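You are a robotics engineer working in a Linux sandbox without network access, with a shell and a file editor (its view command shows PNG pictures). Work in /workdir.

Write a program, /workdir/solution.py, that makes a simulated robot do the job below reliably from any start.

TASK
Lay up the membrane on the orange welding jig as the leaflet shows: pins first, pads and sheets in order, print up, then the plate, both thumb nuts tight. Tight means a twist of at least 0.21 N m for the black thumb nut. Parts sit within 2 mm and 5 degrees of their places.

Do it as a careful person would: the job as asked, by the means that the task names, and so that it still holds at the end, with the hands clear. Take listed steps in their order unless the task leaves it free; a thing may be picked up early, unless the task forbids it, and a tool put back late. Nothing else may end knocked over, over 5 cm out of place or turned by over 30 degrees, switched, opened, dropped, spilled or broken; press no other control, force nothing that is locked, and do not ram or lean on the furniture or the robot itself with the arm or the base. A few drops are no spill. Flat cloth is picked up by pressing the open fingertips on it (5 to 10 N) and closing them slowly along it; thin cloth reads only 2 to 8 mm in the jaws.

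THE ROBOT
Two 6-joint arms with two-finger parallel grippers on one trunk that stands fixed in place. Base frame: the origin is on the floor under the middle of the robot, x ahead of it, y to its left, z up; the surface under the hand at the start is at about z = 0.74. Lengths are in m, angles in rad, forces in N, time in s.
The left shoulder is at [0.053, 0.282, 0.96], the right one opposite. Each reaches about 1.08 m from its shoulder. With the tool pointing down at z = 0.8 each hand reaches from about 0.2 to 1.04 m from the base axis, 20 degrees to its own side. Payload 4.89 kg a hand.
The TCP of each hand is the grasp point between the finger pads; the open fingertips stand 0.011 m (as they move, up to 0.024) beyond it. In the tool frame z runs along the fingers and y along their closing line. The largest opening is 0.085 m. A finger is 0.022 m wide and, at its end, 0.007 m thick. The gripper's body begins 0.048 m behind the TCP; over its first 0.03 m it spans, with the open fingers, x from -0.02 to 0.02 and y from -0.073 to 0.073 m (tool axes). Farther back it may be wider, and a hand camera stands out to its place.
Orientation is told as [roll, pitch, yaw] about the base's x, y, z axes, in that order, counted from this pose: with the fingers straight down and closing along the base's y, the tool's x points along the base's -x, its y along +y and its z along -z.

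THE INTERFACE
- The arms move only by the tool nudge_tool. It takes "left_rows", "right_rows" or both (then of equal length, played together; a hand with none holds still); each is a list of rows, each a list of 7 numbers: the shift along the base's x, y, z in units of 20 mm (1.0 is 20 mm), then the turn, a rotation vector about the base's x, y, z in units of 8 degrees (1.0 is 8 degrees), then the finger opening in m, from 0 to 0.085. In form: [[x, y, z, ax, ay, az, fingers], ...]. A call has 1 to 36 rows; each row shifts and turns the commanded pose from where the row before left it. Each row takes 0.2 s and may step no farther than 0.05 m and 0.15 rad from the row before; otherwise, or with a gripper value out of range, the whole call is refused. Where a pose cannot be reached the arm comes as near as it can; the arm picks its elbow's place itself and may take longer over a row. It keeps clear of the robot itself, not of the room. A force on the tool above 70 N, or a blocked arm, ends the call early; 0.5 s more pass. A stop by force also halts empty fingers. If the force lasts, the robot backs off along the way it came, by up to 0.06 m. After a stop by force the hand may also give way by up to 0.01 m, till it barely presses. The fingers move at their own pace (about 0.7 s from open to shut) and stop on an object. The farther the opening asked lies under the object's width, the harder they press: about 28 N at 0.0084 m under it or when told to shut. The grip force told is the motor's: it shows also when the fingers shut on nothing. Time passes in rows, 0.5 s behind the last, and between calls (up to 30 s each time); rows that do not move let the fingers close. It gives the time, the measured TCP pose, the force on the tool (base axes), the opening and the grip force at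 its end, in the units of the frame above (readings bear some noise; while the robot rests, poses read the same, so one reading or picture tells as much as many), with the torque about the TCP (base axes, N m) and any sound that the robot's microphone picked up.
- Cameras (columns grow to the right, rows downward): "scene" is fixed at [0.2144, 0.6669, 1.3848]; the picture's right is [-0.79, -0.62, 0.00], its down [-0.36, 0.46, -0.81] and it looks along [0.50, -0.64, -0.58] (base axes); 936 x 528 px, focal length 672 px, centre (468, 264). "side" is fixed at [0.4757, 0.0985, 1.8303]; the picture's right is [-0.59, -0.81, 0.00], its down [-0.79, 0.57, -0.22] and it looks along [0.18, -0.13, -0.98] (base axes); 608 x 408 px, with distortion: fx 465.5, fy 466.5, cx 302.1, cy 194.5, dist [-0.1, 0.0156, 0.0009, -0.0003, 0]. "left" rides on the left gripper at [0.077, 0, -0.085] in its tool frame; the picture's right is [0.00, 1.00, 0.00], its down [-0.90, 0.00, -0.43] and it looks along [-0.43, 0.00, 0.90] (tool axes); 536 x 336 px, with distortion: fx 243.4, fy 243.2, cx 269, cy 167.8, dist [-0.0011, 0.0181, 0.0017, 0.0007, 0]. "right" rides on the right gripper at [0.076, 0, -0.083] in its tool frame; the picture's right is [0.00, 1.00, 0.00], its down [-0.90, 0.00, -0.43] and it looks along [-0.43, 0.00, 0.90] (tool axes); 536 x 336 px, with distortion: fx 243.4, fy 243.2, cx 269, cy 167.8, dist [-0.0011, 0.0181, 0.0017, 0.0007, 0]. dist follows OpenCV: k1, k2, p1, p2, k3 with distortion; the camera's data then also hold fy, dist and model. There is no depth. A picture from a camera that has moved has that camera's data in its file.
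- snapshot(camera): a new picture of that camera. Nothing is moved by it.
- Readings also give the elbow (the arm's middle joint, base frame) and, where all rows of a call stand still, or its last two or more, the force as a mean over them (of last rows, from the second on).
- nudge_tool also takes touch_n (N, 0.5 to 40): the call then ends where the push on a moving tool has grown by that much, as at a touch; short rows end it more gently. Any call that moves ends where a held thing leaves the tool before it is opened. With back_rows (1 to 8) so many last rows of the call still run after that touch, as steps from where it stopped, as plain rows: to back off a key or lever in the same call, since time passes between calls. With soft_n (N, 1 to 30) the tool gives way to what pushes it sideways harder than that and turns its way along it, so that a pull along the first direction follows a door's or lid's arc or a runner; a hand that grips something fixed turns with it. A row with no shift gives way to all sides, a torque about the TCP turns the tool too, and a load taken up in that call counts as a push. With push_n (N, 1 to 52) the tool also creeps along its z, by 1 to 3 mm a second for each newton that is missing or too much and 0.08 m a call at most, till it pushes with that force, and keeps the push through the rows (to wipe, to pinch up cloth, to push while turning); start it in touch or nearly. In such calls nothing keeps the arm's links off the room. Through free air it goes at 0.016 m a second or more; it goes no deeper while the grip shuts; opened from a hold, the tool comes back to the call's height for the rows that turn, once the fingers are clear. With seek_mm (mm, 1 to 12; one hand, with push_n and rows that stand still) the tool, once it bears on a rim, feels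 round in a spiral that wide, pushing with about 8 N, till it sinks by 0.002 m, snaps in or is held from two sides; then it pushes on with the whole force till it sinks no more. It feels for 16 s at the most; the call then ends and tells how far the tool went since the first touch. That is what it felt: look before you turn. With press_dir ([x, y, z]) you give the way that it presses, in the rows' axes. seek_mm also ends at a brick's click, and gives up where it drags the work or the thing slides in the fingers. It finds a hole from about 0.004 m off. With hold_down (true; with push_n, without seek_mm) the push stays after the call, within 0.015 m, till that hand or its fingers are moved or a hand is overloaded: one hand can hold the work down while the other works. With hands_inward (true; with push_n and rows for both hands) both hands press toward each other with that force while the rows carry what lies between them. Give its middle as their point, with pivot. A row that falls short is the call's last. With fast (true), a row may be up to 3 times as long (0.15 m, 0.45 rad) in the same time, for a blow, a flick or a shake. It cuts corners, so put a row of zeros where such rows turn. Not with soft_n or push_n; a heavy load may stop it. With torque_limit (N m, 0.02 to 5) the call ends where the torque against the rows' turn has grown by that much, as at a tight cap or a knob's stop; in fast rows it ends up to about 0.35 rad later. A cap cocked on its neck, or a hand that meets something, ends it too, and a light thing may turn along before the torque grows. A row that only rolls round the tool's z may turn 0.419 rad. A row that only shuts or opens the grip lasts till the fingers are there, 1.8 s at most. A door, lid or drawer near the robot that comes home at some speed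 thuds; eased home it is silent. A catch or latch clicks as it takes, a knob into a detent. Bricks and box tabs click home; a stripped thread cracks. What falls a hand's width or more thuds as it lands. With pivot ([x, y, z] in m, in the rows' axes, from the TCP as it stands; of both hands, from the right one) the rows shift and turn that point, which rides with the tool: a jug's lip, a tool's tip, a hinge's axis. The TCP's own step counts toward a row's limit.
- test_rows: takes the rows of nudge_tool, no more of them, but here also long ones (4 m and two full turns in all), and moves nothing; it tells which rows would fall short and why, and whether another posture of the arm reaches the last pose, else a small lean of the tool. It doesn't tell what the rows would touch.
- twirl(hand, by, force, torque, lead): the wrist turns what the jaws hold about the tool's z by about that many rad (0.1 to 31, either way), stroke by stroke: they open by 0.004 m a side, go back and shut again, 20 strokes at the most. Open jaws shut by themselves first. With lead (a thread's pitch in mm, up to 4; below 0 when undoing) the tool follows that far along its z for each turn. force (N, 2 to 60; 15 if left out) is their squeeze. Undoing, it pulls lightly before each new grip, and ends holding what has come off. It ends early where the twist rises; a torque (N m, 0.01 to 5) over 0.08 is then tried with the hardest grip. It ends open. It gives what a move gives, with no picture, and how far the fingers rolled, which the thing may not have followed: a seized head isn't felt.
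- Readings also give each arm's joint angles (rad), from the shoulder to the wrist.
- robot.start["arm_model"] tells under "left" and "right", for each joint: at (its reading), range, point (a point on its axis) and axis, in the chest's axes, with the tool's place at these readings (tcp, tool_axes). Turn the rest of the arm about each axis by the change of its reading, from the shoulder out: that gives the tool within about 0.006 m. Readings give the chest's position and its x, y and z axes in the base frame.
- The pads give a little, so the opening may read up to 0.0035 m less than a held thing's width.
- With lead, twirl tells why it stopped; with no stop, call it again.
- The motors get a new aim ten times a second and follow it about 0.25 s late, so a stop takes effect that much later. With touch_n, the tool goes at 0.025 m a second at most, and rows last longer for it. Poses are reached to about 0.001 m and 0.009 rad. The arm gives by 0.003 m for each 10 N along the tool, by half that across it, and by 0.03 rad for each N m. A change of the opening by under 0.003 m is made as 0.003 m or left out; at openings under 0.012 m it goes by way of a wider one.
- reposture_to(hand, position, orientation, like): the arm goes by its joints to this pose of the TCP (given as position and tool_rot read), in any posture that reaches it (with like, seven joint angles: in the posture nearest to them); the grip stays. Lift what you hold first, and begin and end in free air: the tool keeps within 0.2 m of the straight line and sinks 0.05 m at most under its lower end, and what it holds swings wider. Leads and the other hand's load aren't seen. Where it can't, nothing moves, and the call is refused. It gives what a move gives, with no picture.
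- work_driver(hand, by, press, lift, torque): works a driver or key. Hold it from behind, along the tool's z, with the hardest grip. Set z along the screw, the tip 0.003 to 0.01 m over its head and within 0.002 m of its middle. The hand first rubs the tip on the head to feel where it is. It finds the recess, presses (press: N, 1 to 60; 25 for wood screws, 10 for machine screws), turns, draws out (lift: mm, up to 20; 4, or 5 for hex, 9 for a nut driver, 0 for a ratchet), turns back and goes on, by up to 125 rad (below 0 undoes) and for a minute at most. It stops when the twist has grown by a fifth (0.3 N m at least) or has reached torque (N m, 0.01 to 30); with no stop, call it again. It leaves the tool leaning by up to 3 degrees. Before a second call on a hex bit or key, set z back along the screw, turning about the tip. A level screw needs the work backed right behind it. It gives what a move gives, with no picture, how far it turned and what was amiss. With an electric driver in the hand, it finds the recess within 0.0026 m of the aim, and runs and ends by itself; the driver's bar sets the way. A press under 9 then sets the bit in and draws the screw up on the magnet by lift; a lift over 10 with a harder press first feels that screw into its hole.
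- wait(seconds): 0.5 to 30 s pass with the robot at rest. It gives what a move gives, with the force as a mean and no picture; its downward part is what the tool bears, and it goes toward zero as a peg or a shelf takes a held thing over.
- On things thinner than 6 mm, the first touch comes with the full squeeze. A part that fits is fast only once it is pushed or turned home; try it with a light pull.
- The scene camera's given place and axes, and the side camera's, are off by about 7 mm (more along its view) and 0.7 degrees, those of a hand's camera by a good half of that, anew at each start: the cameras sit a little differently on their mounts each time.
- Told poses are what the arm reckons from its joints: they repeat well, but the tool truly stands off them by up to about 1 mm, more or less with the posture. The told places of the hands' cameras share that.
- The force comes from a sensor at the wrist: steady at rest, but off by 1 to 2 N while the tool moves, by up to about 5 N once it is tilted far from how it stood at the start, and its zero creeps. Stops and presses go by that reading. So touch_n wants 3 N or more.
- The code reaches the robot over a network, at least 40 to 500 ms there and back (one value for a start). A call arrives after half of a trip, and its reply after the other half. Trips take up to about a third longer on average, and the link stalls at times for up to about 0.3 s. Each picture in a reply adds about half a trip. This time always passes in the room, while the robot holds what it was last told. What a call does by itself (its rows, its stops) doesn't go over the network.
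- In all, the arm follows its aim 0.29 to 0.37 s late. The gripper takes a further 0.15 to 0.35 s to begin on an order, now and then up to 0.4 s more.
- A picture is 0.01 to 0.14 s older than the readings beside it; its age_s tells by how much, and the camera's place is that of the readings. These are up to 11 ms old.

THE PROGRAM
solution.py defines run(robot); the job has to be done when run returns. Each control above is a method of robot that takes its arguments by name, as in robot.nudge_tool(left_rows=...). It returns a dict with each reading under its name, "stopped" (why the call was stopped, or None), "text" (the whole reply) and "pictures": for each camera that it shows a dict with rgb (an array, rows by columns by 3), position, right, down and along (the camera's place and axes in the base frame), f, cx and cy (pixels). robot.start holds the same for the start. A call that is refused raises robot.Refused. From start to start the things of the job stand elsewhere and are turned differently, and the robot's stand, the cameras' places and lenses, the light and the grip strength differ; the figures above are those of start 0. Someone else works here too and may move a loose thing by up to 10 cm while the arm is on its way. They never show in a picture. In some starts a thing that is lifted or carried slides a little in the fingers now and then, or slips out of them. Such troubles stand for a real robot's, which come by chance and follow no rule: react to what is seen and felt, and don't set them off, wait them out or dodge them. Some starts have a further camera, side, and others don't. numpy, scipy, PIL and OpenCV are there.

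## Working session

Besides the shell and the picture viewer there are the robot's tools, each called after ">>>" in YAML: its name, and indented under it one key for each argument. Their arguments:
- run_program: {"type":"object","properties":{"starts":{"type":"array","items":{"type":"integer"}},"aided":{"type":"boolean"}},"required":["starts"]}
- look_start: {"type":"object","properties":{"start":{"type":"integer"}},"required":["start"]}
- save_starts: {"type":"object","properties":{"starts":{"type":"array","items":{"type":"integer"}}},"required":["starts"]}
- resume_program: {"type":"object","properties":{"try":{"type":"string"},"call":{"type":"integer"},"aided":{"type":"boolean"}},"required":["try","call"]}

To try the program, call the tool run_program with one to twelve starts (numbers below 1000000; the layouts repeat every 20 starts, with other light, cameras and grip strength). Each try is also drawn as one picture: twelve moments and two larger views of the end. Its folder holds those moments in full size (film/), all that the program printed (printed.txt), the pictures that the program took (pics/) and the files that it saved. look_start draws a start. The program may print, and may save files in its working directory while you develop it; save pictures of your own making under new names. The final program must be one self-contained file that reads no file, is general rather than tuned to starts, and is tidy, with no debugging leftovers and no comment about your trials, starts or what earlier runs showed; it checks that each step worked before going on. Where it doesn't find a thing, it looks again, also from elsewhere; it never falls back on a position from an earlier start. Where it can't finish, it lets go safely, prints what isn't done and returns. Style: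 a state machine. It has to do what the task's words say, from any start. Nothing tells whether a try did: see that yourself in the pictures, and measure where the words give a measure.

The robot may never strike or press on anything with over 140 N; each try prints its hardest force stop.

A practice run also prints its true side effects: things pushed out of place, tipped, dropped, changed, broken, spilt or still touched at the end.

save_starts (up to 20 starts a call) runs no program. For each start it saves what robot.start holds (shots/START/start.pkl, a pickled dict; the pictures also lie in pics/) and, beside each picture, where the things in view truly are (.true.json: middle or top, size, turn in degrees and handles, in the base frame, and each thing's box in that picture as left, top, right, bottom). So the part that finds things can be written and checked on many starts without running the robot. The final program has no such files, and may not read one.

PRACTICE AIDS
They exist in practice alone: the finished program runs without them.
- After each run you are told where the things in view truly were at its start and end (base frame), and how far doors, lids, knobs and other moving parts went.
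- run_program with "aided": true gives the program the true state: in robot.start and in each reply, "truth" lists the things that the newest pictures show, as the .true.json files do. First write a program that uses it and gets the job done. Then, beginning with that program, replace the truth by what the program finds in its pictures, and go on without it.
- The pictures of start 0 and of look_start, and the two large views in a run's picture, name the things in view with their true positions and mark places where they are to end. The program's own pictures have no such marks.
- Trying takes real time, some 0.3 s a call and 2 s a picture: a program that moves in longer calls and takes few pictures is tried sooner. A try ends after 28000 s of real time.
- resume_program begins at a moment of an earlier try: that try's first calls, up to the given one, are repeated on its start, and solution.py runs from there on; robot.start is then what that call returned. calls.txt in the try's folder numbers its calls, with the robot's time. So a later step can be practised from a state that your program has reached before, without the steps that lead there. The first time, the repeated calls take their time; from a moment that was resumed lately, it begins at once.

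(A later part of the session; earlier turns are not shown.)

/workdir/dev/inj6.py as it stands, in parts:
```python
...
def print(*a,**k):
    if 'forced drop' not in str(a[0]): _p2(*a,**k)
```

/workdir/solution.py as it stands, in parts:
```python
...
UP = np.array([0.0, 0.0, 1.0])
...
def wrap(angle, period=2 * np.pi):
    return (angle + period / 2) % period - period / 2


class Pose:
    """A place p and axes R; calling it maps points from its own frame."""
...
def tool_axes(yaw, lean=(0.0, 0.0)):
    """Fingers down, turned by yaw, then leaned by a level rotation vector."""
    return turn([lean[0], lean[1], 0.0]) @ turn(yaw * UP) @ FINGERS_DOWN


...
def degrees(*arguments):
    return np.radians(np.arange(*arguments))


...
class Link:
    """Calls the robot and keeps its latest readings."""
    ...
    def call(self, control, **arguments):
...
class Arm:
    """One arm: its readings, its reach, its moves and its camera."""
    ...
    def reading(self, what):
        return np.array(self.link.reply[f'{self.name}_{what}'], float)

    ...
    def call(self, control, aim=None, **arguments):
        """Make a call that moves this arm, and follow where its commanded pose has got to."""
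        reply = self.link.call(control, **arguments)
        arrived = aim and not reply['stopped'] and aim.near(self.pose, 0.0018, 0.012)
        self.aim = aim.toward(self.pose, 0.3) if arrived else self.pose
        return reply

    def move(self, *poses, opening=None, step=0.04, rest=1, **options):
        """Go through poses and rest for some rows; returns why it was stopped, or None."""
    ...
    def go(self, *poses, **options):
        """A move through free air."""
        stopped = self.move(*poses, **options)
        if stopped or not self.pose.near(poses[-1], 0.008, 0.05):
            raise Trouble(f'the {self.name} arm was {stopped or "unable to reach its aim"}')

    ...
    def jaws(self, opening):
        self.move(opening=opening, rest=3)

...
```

View /workdir/tmp/v242.png

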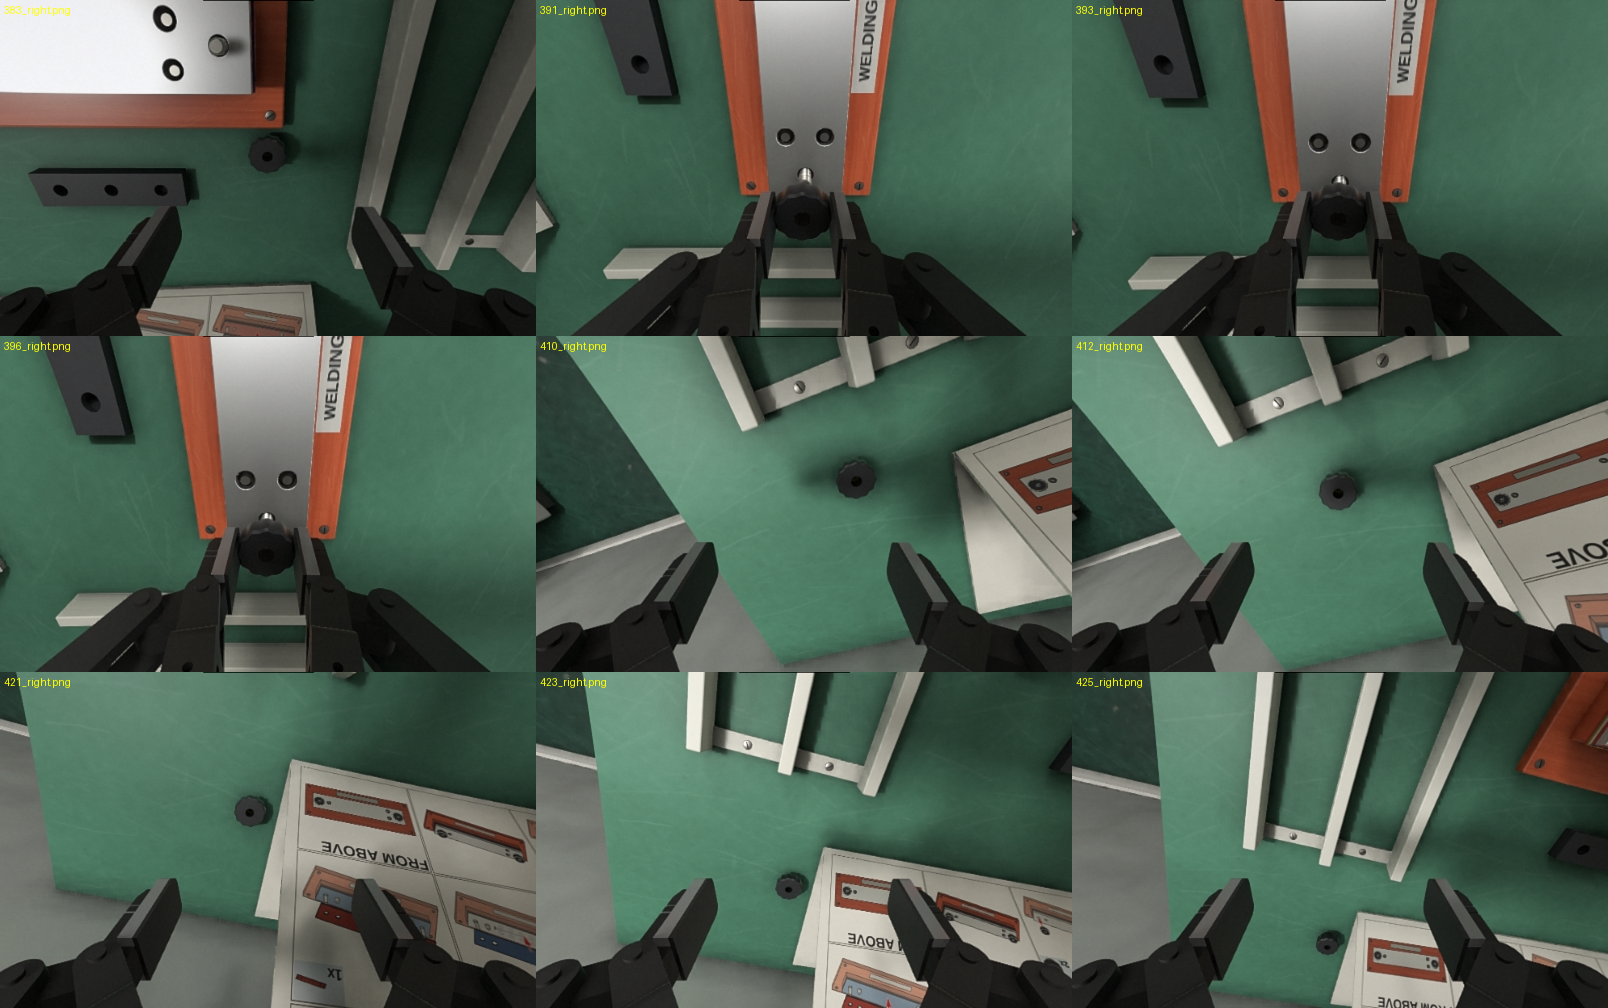

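>>> run_program:
  starts: [250,251,252,253,254,255,256,257,258,259]

```text
start 250: the program ran to its end; ended at 1080 s after 402 calls; force stops 0; side effects: none; picture: runs/046_start250/film.png
truly, at the start (base frame, m): silicone pad middle [0.832, 0.414, 0.769], turned -89.0 degrees; green circuit sheet middle [0.914, -0.178, 0.768], turned -91.0 degrees; yellow spacer sheet middle [0.914, 0.41, 0.768], turned -89.0 degrees; white circuit sheet middle [0.75, -0.176, 0.768], turned -91.0 degrees; blue face sheet middle [0.75, 0.412, 0.768], turned -89.0 degrees; silicone pad middle [0.832, -0.18, 0.769], turned -91.0 degrees; pressure plate middle [0.94, 0.135, 0.744], turned -90.0 degrees; register pin middle [0.843, 0.203, 0.745], turned 92.0 degrees; register pin middle [0.831, 0.169, 0.754], turned -4.0 degrees; register pin middle [0.837, 0.055, 0.754], turned 57.0 degrees; black thumb nut middle [0.872, 0.232, 0.749], turned 83.0 degrees; black thumb nut middle [0.842, -0.003, 0.749], turned 75.0 degrees
truly, at the end (base frame, m): silicone pad middle [0.77, 0.118, 0.776], turned -90.0 degrees; green circuit sheet middle [0.77, 0.117, 0.771], turned -90.0 degrees; yellow spacer sheet middle [0.77, 0.117, 0.772], turned -90.0 degrees; white circuit sheet middle [0.77, 0.117, 0.773], turned -90.0 degrees; blue face sheet middle [0.77, 0.117, 0.774], turned -90.0 degrees; silicone pad middle [0.77, 0.117, 0.769], turned -90.0 degrees; pressure plate middle [0.771, 0.117, 0.782], turned -90.0 degrees; register pin middle [0.758, 0.199, 0.77], turned 163.0 degrees; register pin middle [0.782, 0.199, 0.77], turned -46.0 degrees; register pin middle [0.77, 0.035, 0.771], turned 7.0 degrees; black thumb nut middle [0.77, 0.225, 0.794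], turned -23.0 degrees; black thumb nut middle [0.77, 0.009, 0.794], turned 139.0 degrees; keycap middle [0.767, 0.62, 0.751], turned -85.0 degrees; keycap middle [0.765, 0.674, 0.751], turned -91.0 degrees; keycap middle [0.765, 0.724, 0.751], turned -93.0 degrees; keycap middle [0.814, 0.622, 0.751], turned -91.0 degrees
Step 1 is done: pin
Step 2 is done: pin
Step 3 is done: pin
Step 4 is done: pad
Step 5 is done: green
Step 6 is done: yellow
Step 7 is done: white
Step 8 is done: blue
Step 9 is done: pad
Step 10 is done: plate
Step 11 is done: nut
Step 12 is done: nut

start 251: the program ran to its end; ended at 1041 s after 395 calls; force stops 0; side effects: none; picture: runs/046_start251/film.png
truly, at the start (base frame, m): silicone pad middle [0.682, 0.264, 0.769], turned -89.0 degrees; green circuit sheet middle [0.764, -0.328, 0.768], turned -91.0 degrees; yellow spacer sheet middle [0.764, 0.26, 0.768], turned -89.0 degrees; white circuit sheet middle [0.6, -0.326, 0.768], turned -91.0 degrees; blue face sheet middle [0.6, 0.262, 0.768], turned -89.0 degrees; silicone pad middle [0.682, -0.33, 0.769], turned -91.0 degrees; pressure plate middle [0.819, -0.046, 0.744], turned -89.0 degrees; register pin middle [0.707, -0.005, 0.754], turned 176.0 degrees; register pin middle [0.73, -0.033, 0.758], turned -90.0 degrees; register pin middle [0.728, -0.171, 0.754], turned 133.0 degrees; black thumb nut middle [0.745, 0.064, 0.749], turned 159.0 degrees; black thumb nut middle [0.86, -0.262, 0.749], turned -48.0 degrees; keycap middle [0.617, 0.47, 0.751], turned -85.0 degrees; keycap middle [0.664, 0.472, 0.751], turned -91.0 degrees; keycap middle [0.715, 0.473, 0.751], turned -88.0 degrees; keycap middle [0.615, 0.524, 0.751], turned -91.0 degrees
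truly, at the end (base frame, m): silicone pad middle [0.62, -0.033, 0.769], turned -90.0 degrees; green circuit sheet middle [0.62, -0.033, 0.771], turned -90.0 degrees; yellow spacer sheet middle [0.62, -0.033, 0.772], turned -90.0 degrees; white circuit sheet middle [0.62, -0.033, 0.773], turned -90.0 degrees; blue face sheet middle [0.619, -0.033, 0.774], turned -90.0 degrees; silicone pad middle [0.62, -0.033, 0.776], turned -90.0 degrees; pressure plate middle [0.62, -0.032, 0.782], turned -90.0 degrees; register pin middle [0.608, 0.049, 0.771], turned 165.0 degrees; register pin middle [0.632, 0.05, 0.771], turned 0.0 degrees; register pin middle [0.62, -0.114, 0.77], turned -126.0 degrees; black thumb nut middle [0.62, 0.075, 0.794], turned -166.0 degrees; black thumb nut middle [0.62, -0.141, 0.794], turned -47.0 degrees; keycap middle [0.617, 0.47, 0.751], turned -85.0 degrees; keycap middle [0.615, 0.524, 0.751], turned -91.0 degrees; keycap middle [0.615, 0.574, 0.751], turned -93.0 degrees; keycap middle [0.664, 0.472, 0.751], turned -91.0 degrees
Step 1 is done: pin
Step 2 is done: pin
Step 3 is done: pin
Step 4 is done: pad
Step 5 is done: green
Step 6 is done: yellow
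Step 7 is done: white
Step 8 is done: blue
Step 9 is done: pad
pick: the fingers met something on their way to the plate
Step 10 is done: plate
Step 11 is done: nut
Step 12 is done: nut

start 252: the program ran to its end; ended at 1193 s after 500 calls; force stops 0; side effects: none; picture: runs/046_start252/film.png
truly, at the start (base frame, m): silicone pad middle [0.682, 0.314, 0.769], turned -89.0 degrees; green circuit sheet middle [0.764, -0.278, 0.768], turned -91.0 degrees; yellow spacer sheet middle [0.764, 0.31, 0.768], turned -89.0 degrees; white circuit sheet middle [0.6, -0.276, 0.768], turned -91.0 degrees; blue face sheet middle [0.6, 0.312, 0.768], turned -89.0 degrees; silicone pad middle [0.682, -0.28, 0.769], turned -91.0 degrees; pressure plate middle [0.8, 0.025, 0.744], turned -97.0 degrees; register pin middle [0.431, 0.272, 0.754], turned -3.0 degrees; register pin middle [0.73, 0.017, 0.758], turned -90.0 degrees; register pin middle [0.844, -0.155, 0.754], turned 142.0 degrees; black thumb nut middle [0.488, 0.147, 0.749], turned 98.0 degrees; black thumb nut middle [0.856, -0.26, 0.749], turned -121.0 degrees; keycap middle [0.617, 0.52, 0.751], turned -85.0 degrees; keycap middle [0.664, 0.522, 0.751], turned -91.0 degrees; keycap middle [0.715, 0.523, 0.751], turned -88.0 degrees; keycap middle [0.763, 0.521, 0.751], turned -88.0 degrees
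truly, at the end (base frame, m): silicone pad middle [0.62, 0.017, 0.769], turned -90.0 degrees; green circuit sheet middle [0.621, 0.017, 0.771], turned -90.0 degrees; yellow spacer sheet middle [0.62, 0.017, 0.772], turned -90.0 degrees; white circuit sheet middle [0.62, 0.017, 0.773], turned -90.0 degrees; blue face sheet middle [0.62, 0.017, 0.774], turned -90.0 degrees; silicone pad middle [0.621, 0.017, 0.776], turned -90.0 degrees; pressure plate middle [0.62, 0.017, 0.782], turned -90.0 degrees; register pin middle [0.608, 0.099, 0.77], turned 138.0 degrees; register pin middle [0.632, 0.099, 0.77], turned -25.0 degrees; register pin middle [0.62, -0.065, 0.77], turned -144.0 degrees; black thumb nut middle [0.62, 0.125, 0.794], turned 139.0 degrees; black thumb nut middle [0.62, -0.091, 0.794], turned -83.0 degrees; keycap middle [0.617, 0.52, 0.751], turned -85.0 degrees; keycap middle [0.615, 0.574, 0.751], turned -91.0 degrees; keycap middle [0.664, 0.522, 0.751], turned -91.0 degrees; keycap middle [0.666, 0.573, 0.751], turned -94.0 degrees
Step 1 is done: pin
Step 2 is done: pin
insert_pin: the left arm was stopped in row 8 (left hand): the held thing left the tool; the commanded pose is now the measured one
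set_down: the right arm was stopped in row 11 (right hand): the held thing left the tool; the commanded pose is now the measured one
Step 3 is done: pin
Step 4 is done: pad
Step 5 is done: green
Step 6 is done: yellow
Step 7 is done: white
Step 8 is done: blue
Step 9 is done: pad
pick: the fingers met something on their way to the plate
Step 10 is done: plate
Step 11 is done: nut
start_nut: the right arm was stopped in row 5 (right hand): the held thing left the tool; the commanded pose is now the measured one
Step 12 is done: nut

start 253: the program ran to its end; ended at 1119 s after 432 calls; force stops 0; side effects: none; picture: runs/046_start253/film.png
truly, at the start (base frame, m): silicone pad middle [0.732, 0.414, 0.769], turned -89.0 degrees; green circuit sheet middle [0.814, -0.178, 0.768], turned -91.0 degrees; yellow spacer sheet middle [0.814, 0.41, 0.768], turned -89.0 degrees; white circuit sheet middle [0.65, -0.176, 0.768], turned -91.0 degrees; blue face sheet middle [0.65, 0.412, 0.768], turned -89.0 degrees; silicone pad middle [0.732, -0.18, 0.769], turned -91.0 degrees; pressure plate middle [0.85, 0.093, 0.744], turned -89.0 degrees; register pin middle [0.499, 0.307, 0.754], turned 111.0 degrees; register pin middle [0.78, 0.117, 0.758], turned -90.0 degrees; register pin middle [0.511, -0.07, 0.754], turned -85.0 degrees; black thumb nut middle [0.566, 0.258, 0.749], turned -86.0 degrees; black thumb nut middle [0.539, -0.184, 0.749], turned 34.0 degrees; keycap middle [0.667, 0.621, 0.751], turned -85.0 degrees; keycap middle [0.714, 0.622, 0.751], turned -91.0 degrees; keycap middle [0.765, 0.623, 0.751], turned -88.0 degrees; keycap middle [0.665, 0.674, 0.751], turned -91.0 degrees
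truly, at the end (base frame, m): silicone pad middle [0.67, 0.117, 0.776], turned -90.0 degrees; green circuit sheet middle [0.67, 0.117, 0.771], turned -90.0 degrees; yellow spacer sheet middle [0.67, 0.118, 0.772], turned -90.0 degrees; white circuit sheet middle [0.669, 0.117, 0.773], turned -90.0 degrees; blue face sheet middle [0.67, 0.117, 0.774], turned -90.0 degrees; silicone pad middle [0.67, 0.117, 0.769], turned -90.0 degrees; pressure plate middle [0.67, 0.117, 0.782], turned -90.0 degrees; register pin middle [0.682, 0.2, 0.77], turned -110.0 degrees; register pin middle [0.67, 0.036, 0.77], turned -35.0 degrees; black thumb nut middle [0.67, 0.226, 0.794], turned 175.0 degrees; black thumb nut middle [0.67, 0.009, 0.794], turned 86.0 degrees; keycap middle [0.667, 0.621, 0.751], turned -85.0 degrees; keycap middle [0.665, 0.674, 0.751], turned -91.0 degrees; keycap middle [0.714, 0.622, 0.751], turned -91.0 degrees; keycap middle [0.665, 0.724, 0.751], turned -93.0 degrees; keycap middle [0.716, 0.673, 0.751], turned -94.0 degrees
Step 1 is done: pin
Step 2 is done: pin
Step 3 is done: pin
Step 4 is done: pad
Step 5 is done: green
Step 6 is done: yellow
Step 7 is done: white
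Step 8 is done: blue
Step 9 is done: pad
pick: the fingers met something on their way to the plate
Step 10 is done: plate
Step 11 is done: nut
Step 12 is done: nut

start 254: the program ran to its end; ended at 1376 s after 497 calls; force stops 0; side effects: none; picture: runs/046_start254/film.png
truly, at the start (base frame, m): silicone pad middle [0.732, 0.264, 0.769], turned -89.0 degrees; green circuit sheet middle [0.814, -0.328, 0.768], turned -91.0 degrees; yellow spacer sheet middle [0.814, 0.26, 0.768], turned -89.0 degrees; white circuit sheet middle [0.65, -0.326, 0.768], turned -91.0 degrees; blue face sheet middle [0.65, 0.262, 0.768], turned -89.0 degrees; silicone pad middle [0.732, -0.33, 0.769], turned -91.0 degrees; pressure plate middle [0.856, -0.101, 0.744], turned -89.0 degrees; register pin middle [0.855, 0.053, 0.754], turned 121.0 degrees; register pin middle [0.78, -0.033, 0.758], turned -90.0 degrees; register pin middle [0.789, -0.153, 0.754], turned 159.0 degrees; black thumb nut middle [0.931, 0.215, 0.749], turned 44.0 degrees; black thumb nut middle [0.909, -0.324, 0.749], turned -80.0 degrees; keycap middle [0.667, 0.47, 0.751], turned -85.0 degrees
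truly, at the end (base frame, m): silicone pad middle [0.67, -0.032, 0.776], turned -90.0 degrees; green circuit sheet middle [0.67, -0.033, 0.771], turned -90.0 degrees; yellow spacer sheet middle [0.67, -0.033, 0.772], turned -90.0 degrees; white circuit sheet middle [0.67, -0.033, 0.773], turned -90.0 degrees; blue face sheet middle [0.67, -0.032, 0.774], turned -90.0 degrees; silicone pad middle [0.67, -0.033, 0.769], turned -90.0 degrees; pressure plate middle [0.67, -0.033, 0.782], turned -90.0 degrees; black thumb nut middle [0.67, 0.075, 0.794], turned 3.0 degrees; black thumb nut middle [0.67, -0.141, 0.794], turned -20.0 degrees; keycap middle [0.667, 0.47, 0.751], turned -85.0 degrees; keycap middle [0.665, 0.524, 0.751], turned -91.0 degrees; keycap middle [0.665, 0.574, 0.751], turned -93.0 degrees; keycap middle [0.714, 0.472, 0.751], turned -91.0 degrees; keycap middle [0.716, 0.523, 0.751], turned -94.0 degrees; keycap middle [0.666, 0.623, 0.751], turned -90.0 degrees; keycap middle [0.713, 0.571, 0.751], turned -85.0 degrees
Step 1 is done: pin
Step 2 is done: pin
insert_pin: the left arm was stopped in row 4 (left hand): the held thing left the tool; the commanded pose is now the measured one
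set_down: the right arm was stopped in row 14 (right hand): the held thing left the tool; the commanded pose is now the measured one
Step 3 is done: pin
Step 4 is done: pad
Step 5 is done: green
Step 6 is done: yellow
Step 7 is done: white
Step 8 is done: blue
Step 9 is done: pad
Step 10 is done: plate
Step 11 is done: nut
Step 12 is done: nut

start 255: the program ran to its end; ended at 1206 s after 414 calls; force stops 0; side effects: none; picture: runs/046_start255/film.png
truly, at the start (base frame, m): silicone pad middle [0.782, 0.364, 0.769], turned -89.0 degrees; green circuit sheet middle [0.864, -0.228, 0.768], turned -91.0 degrees; yellow spacer sheet middle [0.864, 0.36, 0.768], turned -89.0 degrees; white circuit sheet middle [0.7, -0.226, 0.768], turned -91.0 degrees; blue face sheet middle [0.7, 0.362, 0.768], turned -89.0 degrees; silicone pad middle [0.782, -0.23, 0.769], turned -91.0 degrees; pressure plate middle [0.892, 0.069, 0.744], turned -88.0 degrees; register pin middle [0.657, 0.196, 0.754], turned -70.0 degrees; register pin middle [0.83, 0.067, 0.758], turned -90.0 degrees; register pin middle [0.645, -0.098, 0.754], turned -112.0 degrees; black thumb nut middle [0.959, 0.379, 0.749], turned -171.0 degrees; black thumb nut middle [0.584, -0.021, 0.749], turned -18.0 degrees; keycap middle [0.717, 0.57, 0.751], turned -85.0 degrees
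truly, at the end (base frame, m): silicone pad middle [0.72, 0.067, 0.776], turned -90.0 degrees; green circuit sheet middle [0.72, 0.067, 0.771], turned -90.0 degrees; yellow spacer sheet middle [0.72, 0.067, 0.772], turned -90.0 degrees; white circuit sheet middle [0.72, 0.067, 0.773], turned -90.0 degrees; blue face sheet middle [0.72, 0.067, 0.774], turned -90.0 degrees; silicone pad middle [0.72, 0.067, 0.769], turned -90.0 degrees; pressure plate middle [0.72, 0.068, 0.782], turned -90.0 degrees; black thumb nut middle [0.72, 0.175, 0.794], turned 66.0 degrees; black thumb nut middle [0.72, -0.041, 0.794], turned 17.0 degrees; keycap middle [0.717, 0.57, 0.751], turned -85.0 degrees; keycap middle [0.715, 0.624, 0.751], turned -91.0 degrees; keycap middle [0.715, 0.674, 0.751], turned -93.0 degrees; keycap middle [0.764, 0.572, 0.751], turned -91.0 degrees; keycap middle [0.766, 0.623, 0.751], turned -94.0 degrees; keycap middle [0.716, 0.723, 0.751], turned -90.0 degrees; keycap middle [0.763, 0.671, 0.751], turned -85.0 degrees
Step 1 is done: pin
Step 2 is done: pin
Step 3 is done: pin
Step 4 is done: pad
Step 5 is done: green
Step 6 is done: yellow
Step 7 is done: white
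Step 8 is done: blue
Step 9 is done: pad
Step 10 is done: plate
pick: the nut is not in the jaws
Step 11 is done: nut
Step 12 is done: nut

start 256: the program ran to its end; ended at 1223 s after 446 calls; force stops 0; side effects: none; picture: runs/046_start256/film.png
truly, at the start (base frame, m): silicone pad middle [0.732, 0.414, 0.769], turned -89.0 degrees; green circuit sheet middle [0.814, -0.178, 0.768], turned -91.0 degrees; yellow spacer sheet middle [0.814, 0.41, 0.768], turned -89.0 degrees; white circuit sheet middle [0.65, -0.176, 0.768], turned -91.0 degrees; blue face sheet middle [0.65, 0.412, 0.768], turned -89.0 degrees; silicone pad middle [0.732, -0.18, 0.769], turned -91.0 degrees; pressure plate middle [0.86, 0.106, 0.744], turned -86.0 degrees; register pin middle [0.775, 0.205, 0.754], turned 169.0 degrees; register pin middle [0.78, 0.117, 0.758], turned -90.0 degrees; register pin middle [0.78, 0.075, 0.758], turned -90.0 degrees; black thumb nut middle [0.786, 0.014, 0.749], turned -79.0 degrees; keycap middle [0.667, 0.62, 0.751], turned -85.0 degrees; keycap middle [0.714, 0.622, 0.751], turned -91.0 degrees; keycap middle [0.765, 0.623, 0.751], turned -88.0 degrees; keycap middle [0.813, 0.621, 0.751], turned -88.0 degrees; keycap middle [0.665, 0.674, 0.751], turned -91.0 degrees
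truly, at the end (base frame, m): silicone pad middle [0.67, 0.118, 0.776], turned -90.0 degrees; green circuit sheet middle [0.67, 0.118, 0.771], turned -90.0 degrees; yellow spacer sheet middle [0.67, 0.118, 0.772], turned -90.0 degrees; white circuit sheet middle [0.67, 0.118, 0.773], turned -90.0 degrees; blue face sheet middle [0.671, 0.117, 0.774], turned -90.0 degrees; silicone pad middle [0.67, 0.117, 0.769], turned -90.0 degrees; pressure plate middle [0.67, 0.118, 0.782], turned -90.0 degrees; register pin middle [0.682, 0.199, 0.77], turned -161.0 degrees; register pin middle [0.658, 0.199, 0.77], turned -50.0 degrees; register pin middle [0.67, 0.035, 0.77], turned -120.0 degrees; black thumb nut middle [0.67, 0.225, 0.794], turned 50.0 degrees; black thumb nut middle [0.67, 0.009, 0.794], turned -120.0 degrees; keycap middle [0.667, 0.62, 0.751], turned -85.0 degrees; keycap middle [0.665, 0.674, 0.751], turned -91.0 degrees; keycap middle [0.714, 0.622, 0.751], turned -91.0 degrees; keycap middle [0.665, 0.724, 0.751], turned -93.0 degrees
Step 1 is done: pin
Step 2 is done: pin
Step 3 is done: pin
Step 4 is done: pad
Step 5 is done: green
Step 6 is done: yellow
Step 7 is done: white
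Step 8 is done: blue
Step 9 is done: pad
Step 10 is done: plate
Step 11 is done: nut
choose: no nut is in sight
inspect: the nut is not where it seemed to be
Step 12 is done: nut

start 257: the program ran to its end; ended at 1027 s after 379 calls; force stops 0; side effects: none; picture: runs/046_start257/film.png
truly, at the start (base frame, m): silicone pad middle [0.682, 0.264, 0.769], turned -89.0 degrees; green circuit sheet middle [0.764, -0.328, 0.768], turned -91.0 degrees; yellow spacer sheet middle [0.764, 0.26, 0.768], turned -89.0 degrees; white circuit sheet middle [0.6, -0.326, 0.768], turned -91.0 degrees; blue face sheet middle [0.6, 0.262, 0.768], turned -89.0 degrees; silicone pad middle [0.682, -0.33, 0.769], turned -91.0 degrees; pressure plate middle [0.804, -0.035, 0.744], turned -93.0 degrees; register pin middle [0.73, 0.009, 0.758], turned -90.0 degrees; register pin middle [0.73, -0.033, 0.758], turned -90.0 degrees; register pin middle [0.73, -0.075, 0.758], turned -90.0 degrees; black thumb nut middle [0.715, 0.055, 0.749], turned -72.0 degrees; black thumb nut middle [0.495, -0.226, 0.749], turned 2.0 degrees; keycap middle [0.617, 0.47, 0.751], turned -85.0 degrees; keycap middle [0.664, 0.472, 0.751], turned -91.0 degrees; keycap middle [0.715, 0.473, 0.751], turned -88.0 degrees
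truly, at the end (base frame, m): silicone pad middle [0.619, -0.032, 0.769], turned -90.0 degrees; green circuit sheet middle [0.62, -0.033, 0.771], turned -90.0 degrees; yellow spacer sheet middle [0.62, -0.033, 0.772], turned -90.0 degrees; white circuit sheet middle [0.62, -0.033, 0.773], turned -90.0 degrees; blue face sheet middle [0.62, -0.033, 0.774], turned -90.0 degrees; silicone pad middle [0.62, -0.033, 0.776], turned -90.0 degrees; pressure plate middle [0.62, -0.033, 0.782], turned -90.0 degrees; black thumb nut middle [0.62, 0.075, 0.794], turned -144.0 degrees; black thumb nut middle [0.62, -0.141, 0.794], turned 52.0 degrees; keycap middle [0.617, 0.47, 0.751], turned -85.0 degrees; keycap middle [0.615, 0.524, 0.751], turned -91.0 degrees; keycap middle [0.615, 0.574, 0.751], turned -93.0 degrees; keycap middle [0.664, 0.472, 0.751], turned -91.0 degrees; keycap middle [0.666, 0.523, 0.751], turned -94.0 degrees; keycap middle [0.616, 0.623, 0.751], turned -90.0 degrees; keycap middle [0.663, 0.571, 0.751], turned -85.0 degrees
Step 1 is done: pin
Step 2 is done: pin
Step 3 is done: pin
Step 4 is done: pad
Step 5 is done: green
Step 6 is done: yellow
Step 7 is done: white
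Step 8 is done: blue
Step 9 is done: pad
Step 10 is done: plate
Step 11 is done: nut
Step 12 is done: nut

start 258: the program ran to its end; ended at 1104 s after 375 calls; force stops 0; side effects: none; picture: runs/046_start258/film.png
truly, at the start (base frame, m): silicone pad middle [0.732, 0.414, 0.769], turned -89.0 degrees; green circuit sheet middle [0.814, -0.178, 0.768], turned -91.0 degrees; yellow spacer sheet middle [0.814, 0.41, 0.768], turned -89.0 degrees; white circuit sheet middle [0.65, -0.176, 0.768], turned -91.0 degrees; blue face sheet middle [0.65, 0.412, 0.768], turned -89.0 degrees; silicone pad middle [0.732, -0.18, 0.769], turned -91.0 degrees; pressure plate middle [0.861, 0.122, 0.744], turned -87.0 degrees; register pin middle [0.772, 0.189, 0.754], turned 138.0 degrees; register pin middle [0.78, 0.117, 0.758], turned -90.0 degrees; register pin middle [0.791, 0.024, 0.754], turned 57.0 degrees; black thumb nut middle [0.478, 0.325, 0.749], turned 109.0 degrees; black thumb nut middle [0.892, -0.106, 0.749], turned -78.0 degrees
truly, at the end (base frame, m): silicone pad middle [0.67, 0.117, 0.776], turned -90.0 degrees; green circuit sheet middle [0.67, 0.117, 0.771], turned -90.0 degrees; yellow spacer sheet middle [0.67, 0.117, 0.772], turned -90.0 degrees; white circuit sheet middle [0.67, 0.118, 0.773], turned -90.0 degrees; blue face sheet middle [0.67, 0.117, 0.774], turned -90.0 degrees; silicone pad middle [0.67, 0.117, 0.769], turned -90.0 degrees; pressure plate middle [0.67, 0.117, 0.782], turned -90.0 degrees; register pin middle [0.67, 0.035, 0.77], turned -23.0 degrees; black thumb nut middle [0.67, 0.225, 0.794], turned -5.0 degrees; black thumb nut middle [0.67, 0.009, 0.794], turned -16.0 degrees;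 keycap middle [0.667, 0.62, 0.751], turned -85.0 degrees; keycap middle [0.665, 0.674, 0.751], turned -91.0 degrees; keycap middle [0.714, 0.622, 0.751], turned -91.0 degrees; keycap middle [0.665, 0.724, 0.751], turned -93.0 degrees; keycap middle [0.716, 0.673, 0.751], turned -94.0 degrees; keycap middle [0.713, 0.721, 0.751], turned -85.0 degrees
Step 1 is done: pin
Step 2 is done: pin
Step 3 is done: pin
Step 4 is done: pad
Step 5 is done: green
Step 6 is done: yellow
Step 7 is done: white
Step 8 is done: blue
Step 9 is done: pad
Step 10 is done: plate
Step 11 is done: nut
Step 12 is done: nut

start 259: the program ran to its end; ended at 1133 s after 480 calls; force stops 0; side effects: none; picture: runs/046_start259/film.png
truly, at the start (base frame, m): silicone pad middle [0.782, 0.414, 0.769], turned -89.0 degrees; green circuit sheet middle [0.864, -0.178, 0.768], turned -91.0 degrees; yellow spacer sheet middle [0.864, 0.41, 0.768], turned -89.0 degrees; white circuit sheet middle [0.7, -0.176, 0.768], turned -91.0 degrees; blue face sheet middle [0.7, 0.412, 0.768], turned -89.0 degrees; silicone pad middle [0.782, -0.18, 0.769], turned -91.0 degrees; pressure plate middle [0.92, 0.135, 0.744], turned -92.0 degrees; register pin middle [0.82, 0.252, 0.754], turned 161.0 degrees; register pin middle [0.83, 0.117, 0.758], turned -90.0 degrees; register pin middle [0.785, 0.092, 0.754], turned 122.0 degrees; black thumb nut middle [0.935, 0.308, 0.749], turned 92.0 degrees; black thumb nut middle [0.84, 0.015, 0.749], turned -103.0 degrees; keycap middle [0.717, 0.62, 0.751], turned -85.0 degrees
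truly, at the end (base frame, m): silicone pad middle [0.72, 0.117, 0.776], turned -90.0 degrees; green circuit sheet middle [0.72, 0.118, 0.771], turned -90.0 degrees; yellow spacer sheet middle [0.72, 0.117, 0.772], turned -90.0 degrees; white circuit sheet middle [0.72, 0.117, 0.773], turned -90.0 degrees; blue face sheet middle [0.72, 0.117, 0.774], turned -90.0 degrees; silicone pad middle [0.72, 0.117, 0.769], turned -90.0 degrees; pressure plate middle [0.72, 0.118, 0.782], turned -90.0 degrees; register pin middle [0.732, 0.199, 0.77], turned 101.0 degrees; register pin middle [0.72, 0.035, 0.77], turned -150.0 degrees; register pin middle [0.708, 0.199, 0.77], turned 162.0 degrees; black thumb nut middle [0.72, 0.225, 0.794], turned -3.0 degrees; black thumb nut middle [0.72, 0.009, 0.794], turned -141.0 degrees; keycap middle [0.764, 0.622, 0.751], turned -91.0 degrees; keycap middle [0.715, 0.724, 0.751], turned -93.0 degrees; keycap middle [0.716, 0.773, 0.751], turned -90.0 degrees; keycap middle [0.815, 0.623, 0.751], turned -88.0 degrees
Step 1 is done: pin
Step 2 is done: pin
Step 3 is done: pin
carry_layer: the left arm was stopped in row 5 (left hand): the held thing left the tool; the commanded pose is now the measured one
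carry_layer: the right arm was stopped in row 5 (right hand): the held thing left the tool; the commanded pose is now the measured one
Step 4 is done: pad
Step 5 is done: green
Step 6 is done: yellow
Step 7 is done: white
Step 8 is done: blue
carry_layer: the left arm was stopped in row 3 (left hand): the held thing left the tool; the commanded pose is now the measured one
Step 9 is done: pad
Step 10 is done: plate
Step 11 is done: nut
Step 12 is done: nut
```

```bash
cd /workdir && cp solution.py dev/solution_046.py && tmp/py tmp/pins2.py 046 253 254 255 257 258; cat tmp/pins2.py; cat tmp/probe_twist.py; for s in 250 251 252 253 254 255 256 257 258 259; do echo $s $(tail -1 runs/046_start$s/calls.txt) '|' $(grep twirl runs/046_start$s/calls.txt | awk '{printf "%s:%s ", $1, $2}'); done
```

```text
# tmp/pins2.py RUN START... : for each end of the jig, crops from the last hand pictures with empty jaws that show it
import sys,glob,json,re,numpy as np,cv2
rows=[]
for s in map(int,sys.argv[2:]):
    d=f'/workdir/runs/{sys.argv[1]}_start{s}'; T=json.load(open(f'/workdir/shots/{s%20}/pics/000_scene.true.json'))['things']
    g=[t for t in T if 'green' in t['name']][0]['centre']; J=np.array([g[0]-0.144,g[1]+0.295,0]); row=[]
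    files=sorted(glob.glob(d+'/pics/*_left.json')+glob.glob(d+'/pics/*_right.json'),key=lambda f:int(f.split('/')[-1].split('_')[0]))
    for y in (0.082,-0.082):
        P=J+(0,y,0.785); out=[]
        for f in files[::-1]:
            c=json.load(open(f)); R=np.array([c['right'],c['down'],c['along']]); q=R@(P-c['position'])
            tcp=np.array(c['position'])+0.1097*R[2]+0.0327*R[1]
            if q[2]<0.05 or (abs(tcp[0]-J[0])<0.01 and tcp[2]<0.835 and abs(tcp[1]-J[1])<0.13): continue
            u=np.array([c['cx'],c['cy']])+c['f']*q[:2]/q[2]
            if 30<u[0]<506 and 20<u[1]<315 and q[2]<0.25 and (u[1]>165 or 215<u[0]<320):
                im=cv2.imread(f[:-4]+'png'); k=q[2]*13
                t=cv2.warpAffine(im,np.array([[k,0,100-k*u[0]],[0,k,80-k*u[1]]]),(200,160),flags=cv2.INTER_CUBIC)
                cv2.putText(t,f"{s} {f.split('/')[-1][:-5]}",(3,15),0,0.5,(0,255,255),1); out.append(t)
        row+=(out+[np.zeros((160,200,3),np.uint8)]*4)[:4]
    rows.append(np.hstack(row))
cv2.imwrite('/workdir/tmp/pins.png',np.vstack(rows))

def run(robot):
    link=Link(robot)
    def nuts():
        link.call('snapshot',camera='scene'); return [q for q in link.reply.get('truth',[]) if 'nut' in q['name']]
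    N=sorted(nuts(),key=lambda q:-q['centre'][1])
    for name,q in zip(('left','right'),N):
        arm=Arm(link,name); home=arm.pose; x,y,_=q['centre']; y+=0.0003; p=np.array([x,y,0.8160]); y0=q['yaw']
        def rel():
            link.call('snapshot',camera=name); T=[q for q in link.reply.get('truth',[]) if 'nut' in q['name'] and abs(q['centre'][1]-y)<0.01]
            return round(float(np.degrees(wrap(np.radians(y0-T[0]['yaw']))))) if T else None
        arm.go(Pose(p+0.06*UP,tool_axes(0)),opening=0.046); arm.go(Pose(p,tool_axes(0)),step=0.01); arm.move(rest=3); t0=arm.reading('wrist_torque')[2]
        arm.jaws(0.018); a=80
        arm.move(Pose(p,tool_axes(np.radians(a)))); arm.jaws(0.046); arm.jaws(0.018); out=[]
        for k in range(16):
            ts=[]
            for j in range(6):
                a-=1; arm.move(Pose(p,tool_axes(np.radians(a))),rest=0); ts.append(arm.reading('wrist_torque')[2]-t0)
            out.append((rel(),round(float(np.mean(ts)),2)))
        print(name,q['centre'],'degrees past where the job left it, mean twist',out)
        arm.jaws(0.046); arm.move(Pose(p+0.08*UP,tool_axes(0))); arm.move(home)
250 402 1079.7 s nudge_tool | 368:761.8 369:828.3 370:865.4 394:972.9 395:1039.3 396:1065.8
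251 395 1041.2 s nudge_tool | 363:736.4 364:803.7 365:830.5 387:936.4 388:1002.3 389:1028.2
252 500 1192.9 s nudge_tool | 438:858.9 439:922.4 440:948.6 492:1090.7 493:1153.7 494:1179.6
253 432 1119.1 s nudge_tool | 399:804.5 400:866.5 401:911.0 424:1015.9 425:1080.4 426:1105.7
254 497 1375.8 s nudge_tool | 460:1049.3 461:1115.5 462:1142.0 489:1259.1 490:1323.4 491:1361.0
255 414 1205.4 s nudge_tool | 377:867.5 378:933.3 379:959.9 406:1077.3 407:1142.2 408:1189.4
256 446 1222.8 s nudge_tool | 349:745.9 350:810.6 351:884.1 438:1094.8 439:1160.0 440:1207.2
257 379 1027.0 s nudge_tool | 345:712.3 346:777.1 347:802.5 371:911.5 372:976.4 373:1012.7
258 375 1103.8 s nudge_tool | 341:775.2 342:840.0 343:877.6 367:993.4 368:1062.6 369:1089.4
259 480 1133.4 s nudge_tool | 447:818.8 448:882.8 449:918.8 472:1019.5 473:1083.8 474:1120.3
```

View /workdir/tmp/pins.png

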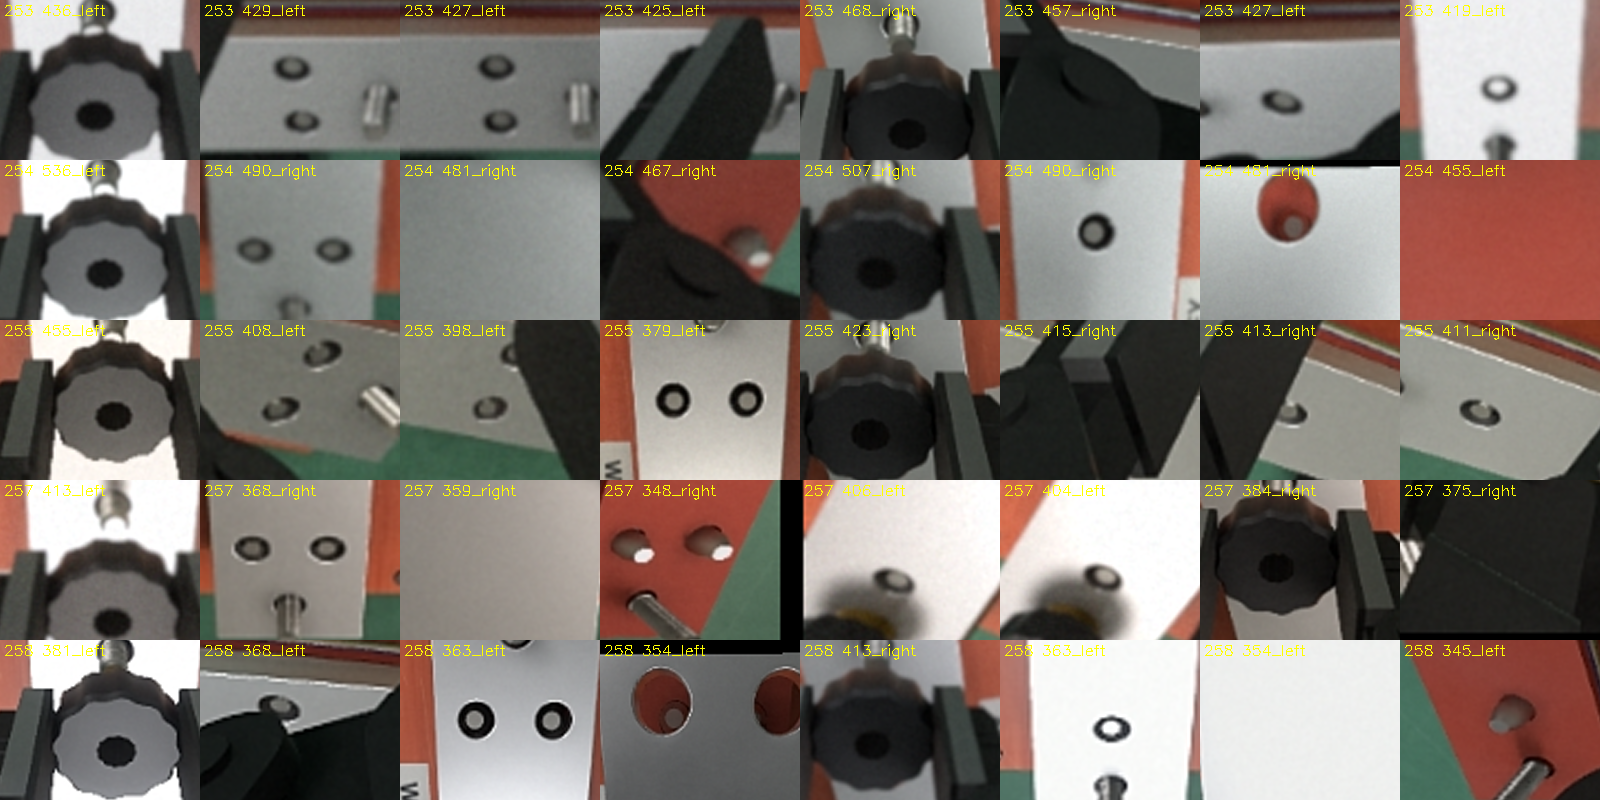

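```bash
cd /workdir && cat > tmp/probe_twist2.py <<'E'

def run(robot):
    link=Link(robot)
    for name,(x,y) in zip(('left','right'),NUTS):
        arm=Arm(link,name); home=arm.pose; y+=0.0003; p=np.array([x,y,0.8160])
        def yaw():
            link.call('snapshot',camera=name); T=[q for q in link.reply.get('truth',[]) if 'nut' in q['name'] and abs(q['centre'][1]-y)<0.01]
            return T[0]['yaw'] if T else None
        arm.go(Pose(p+0.06*UP,tool_axes(0)),opening=0.046); y0=yaw()
        def rel():
            v=yaw()
            return None if v is None or y0 is None else round(float(np.degrees(wrap(np.radians(y0-v)))))
        arm.go(Pose(p,tool_axes(0)),step=0.01); arm.move(rest=3); t0=arm.reading('wrist_torque')[2]
        arm.jaws(0.018); a=80
        arm.move(Pose(p,tool_axes(np.radians(a)))); arm.jaws(0.046); arm.jaws(0.018); out=[]
        for k in range(16):
            ts=[]
            for j in range(6):
                a-=1; arm.move(Pose(p,tool_axes(np.radians(a))),rest=0); ts.append(arm.reading('wrist_torque')[2]-t0)
            out.append((rel(),round(float(np.mean(ts)),2)))
        print(name,y0,'degrees past where the job left it, mean twist',out)
        arm.jaws(0.046); arm.move(Pose(p+0.08*UP,tool_axes(0))); arm.move(home)
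E
(cat dev/solution_046.py; echo "NUTS=((0.67,0.225),(0.67,0.009))"; cat tmp/probe_twist2.py) > solution.py
```

```text
(no output)
```

>>> resume_program:
  try: "046_start256"
  call: 446
  aided: true

```text
start 256: the program ran to its end; ended at 1495 s after 246 calls; force stops 0; side effects: none; picture: runs/047_start256/film.png
truly, at the start (base frame, m): silicone pad middle [0.732, 0.414, 0.769], turned -89.0 degrees; green circuit sheet middle [0.814, -0.178, 0.768], turned -91.0 degrees; yellow spacer sheet middle [0.814, 0.41, 0.768], turned -89.0 degrees; white circuit sheet middle [0.65, -0.176, 0.768], turned -91.0 degrees; blue face sheet middle [0.65, 0.412, 0.768], turned -89.0 degrees; silicone pad middle [0.732, -0.18, 0.769], turned -91.0 degrees; pressure plate middle [0.86, 0.106, 0.744], turned -86.0 degrees; register pin middle [0.775, 0.205, 0.754], turned 169.0 degrees; register pin middle [0.78, 0.117, 0.758], turned -90.0 degrees; register pin middle [0.78, 0.075, 0.758], turned -90.0 degrees; black thumb nut middle [0.786, 0.014, 0.749], turned -79.0 degrees; keycap middle [0.667, 0.62, 0.751], turned -85.0 degrees; keycap middle [0.714, 0.622, 0.751], turned -91.0 degrees; keycap middle [0.765, 0.623, 0.751], turned -88.0 degrees; keycap middle [0.813, 0.621, 0.751], turned -88.0 degrees; keycap middle [0.665, 0.674, 0.751], turned -91.0 degrees
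truly, at the end (base frame, m): silicone pad middle [0.67, 0.118, 0.776], turned -90.0 degrees; green circuit sheet middle [0.67, 0.118, 0.771], turned -90.0 degrees; yellow spacer sheet middle [0.67, 0.118, 0.772], turned -90.0 degrees; white circuit sheet middle [0.67, 0.118, 0.773], turned -90.0 degrees; blue face sheet middle [0.671, 0.117, 0.774], turned -90.0 degrees; silicone pad middle [0.67, 0.117, 0.769], turned -90.0 degrees; pressure plate middle [0.67, 0.118, 0.782], turned -90.0 degrees; register pin middle [0.682, 0.199, 0.77], turned -161.0 degrees; register pin middle [0.658, 0.2, 0.77], turned -51.0 degrees; register pin middle [0.67, 0.035, 0.77], turned -120.0 degrees; black thumb nut middle [0.67, 0.225, 0.794], turned 53.0 degrees; black thumb nut middle [0.67, 0.009, 0.794], turned -119.0 degrees; keycap middle [0.667, 0.62, 0.751], turned -85.0 degrees; keycap middle [0.665, 0.674, 0.751], turned -91.0 degrees; keycap middle [0.714, 0.622, 0.751], turned -91.0 degrees; keycap middle [0.665, 0.724, 0.751], turned -93.0 degrees
left None degrees past where the job left it, mean twist [(None, 0.01), (None, 0.01), (None, 0.01), (None, 0.01), (None, 0.01), (None, 0.01), (None, 0.03), (None, 0.05), (None, 0.08), (None, 0.12), (None, 0.17), (None, 0.23), (None, 0.3), (None, 0.21), (None, 0.15), (None, 0.08)]
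right -119.0 degrees past where the job left it, mean twist [(-57, 0.01), (-51, 0.02), (-45, 0.01), (-40, 0.01), (-34, 0.02), (-28, 0.06), (-22, 0.07), (-17, 0.14), (-12, 0.22), (-6, 0.26), (-2, 0.33), (-1, 0.27), (-1, 0.21), (0, 0.16), (0, 0.07), (0, 0.18)]
```

```bash
cd /workdir && (cat dev/solution_046.py; echo "NUTS=((0.67,0.075),(0.67,-0.141))"; cat tmp/probe_twist2.py) > solution.py
```

```text
(no output)
```

>>> resume_program:
  try: "046_start254"
  call: 497
  aided: true

```text
start 254: the program ran to its end; ended at 1678 s after 246 calls; force stops 0; side effects: none; picture: runs/048_start254/film.png
truly, at the start (base frame, m): silicone pad middle [0.732, 0.264, 0.769], turned -89.0 degrees; green circuit sheet middle [0.814, -0.328, 0.768], turned -91.0 degrees; yellow spacer sheet middle [0.814, 0.26, 0.768], turned -89.0 degrees; white circuit sheet middle [0.65, -0.326, 0.768], turned -91.0 degrees; blue face sheet middle [0.65, 0.262, 0.768], turned -89.0 degrees; silicone pad middle [0.732, -0.33, 0.769], turned -91.0 degrees; pressure plate middle [0.856, -0.101, 0.744], turned -89.0 degrees; register pin middle [0.855, 0.053, 0.754], turned 121.0 degrees; register pin middle [0.78, -0.033, 0.758], turned -90.0 degrees; register pin middle [0.789, -0.153, 0.754], turned 159.0 degrees; black thumb nut middle [0.931, 0.215, 0.749], turned 44.0 degrees; black thumb nut middle [0.909, -0.324, 0.749], turned -80.0 degrees; keycap middle [0.667, 0.47, 0.751], turned -85.0 degrees
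truly, at the end (base frame, m): silicone pad middle [0.67, -0.032, 0.776], turned -90.0 degrees; green circuit sheet middle [0.67, -0.033, 0.771], turned -90.0 degrees; yellow spacer sheet middle [0.67, -0.033, 0.772], turned -90.0 degrees; white circuit sheet middle [0.67, -0.033, 0.773], turned -90.0 degrees; blue face sheet middle [0.67, -0.032, 0.774], turned -90.0 degrees; silicone pad middle [0.67, -0.033, 0.769], turned -90.0 degrees; pressure plate middle [0.67, -0.033, 0.782], turned -90.0 degrees; register pin middle [0.658, 0.049, 0.77], turned -158.0 degrees; register pin middle [0.67, -0.115, 0.77], turned -142.0 degrees; black thumb nut middle [0.67, 0.075, 0.794], turned 2.0 degrees; black thumb nut middle [0.67, -0.141, 0.794], turned -20.0 degrees; keycap middle [0.667, 0.47, 0.751], turned -85.0 degrees; keycap middle [0.665, 0.524, 0.751], turned -91.0 degrees; keycap middle [0.665, 0.574, 0.751], turned -93.0 degrees; keycap middle [0.714, 0.472, 0.751], turned -91.0 degrees; keycap middle [0.716, 0.523, 0.751], turned -94.0 degrees
left 3.0 degrees past where the job left it, mean twist [(-55, 0.01), (-49, 0.01), (-43, 0.01), (-37, 0.01), (-32, 0.01), (-26, 0.06), (-21, 0.1), (-16, 0.17), (-11, 0.23), (-6, 0.31), (-2, 0.33), (-1, 0.25), (-1, 0.21), (0, 0.15), (0, 0.09), (1, 0.33)]
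right -19.0 degrees past where the job left it, mean twist [(-76, 0.03), (-70, 0.04), (-64, 0.03), (-59, 0.03), (-53, 0.04), (-48, 0.03), (-42, 0.04), (-36, 0.04), (-30, 0.06), (-24, 0.08), (-19, 0.13), (-13, 0.18), (-8, 0.24), (-3, 0.31), (-1, 0.34), (1, 0.28)]
```

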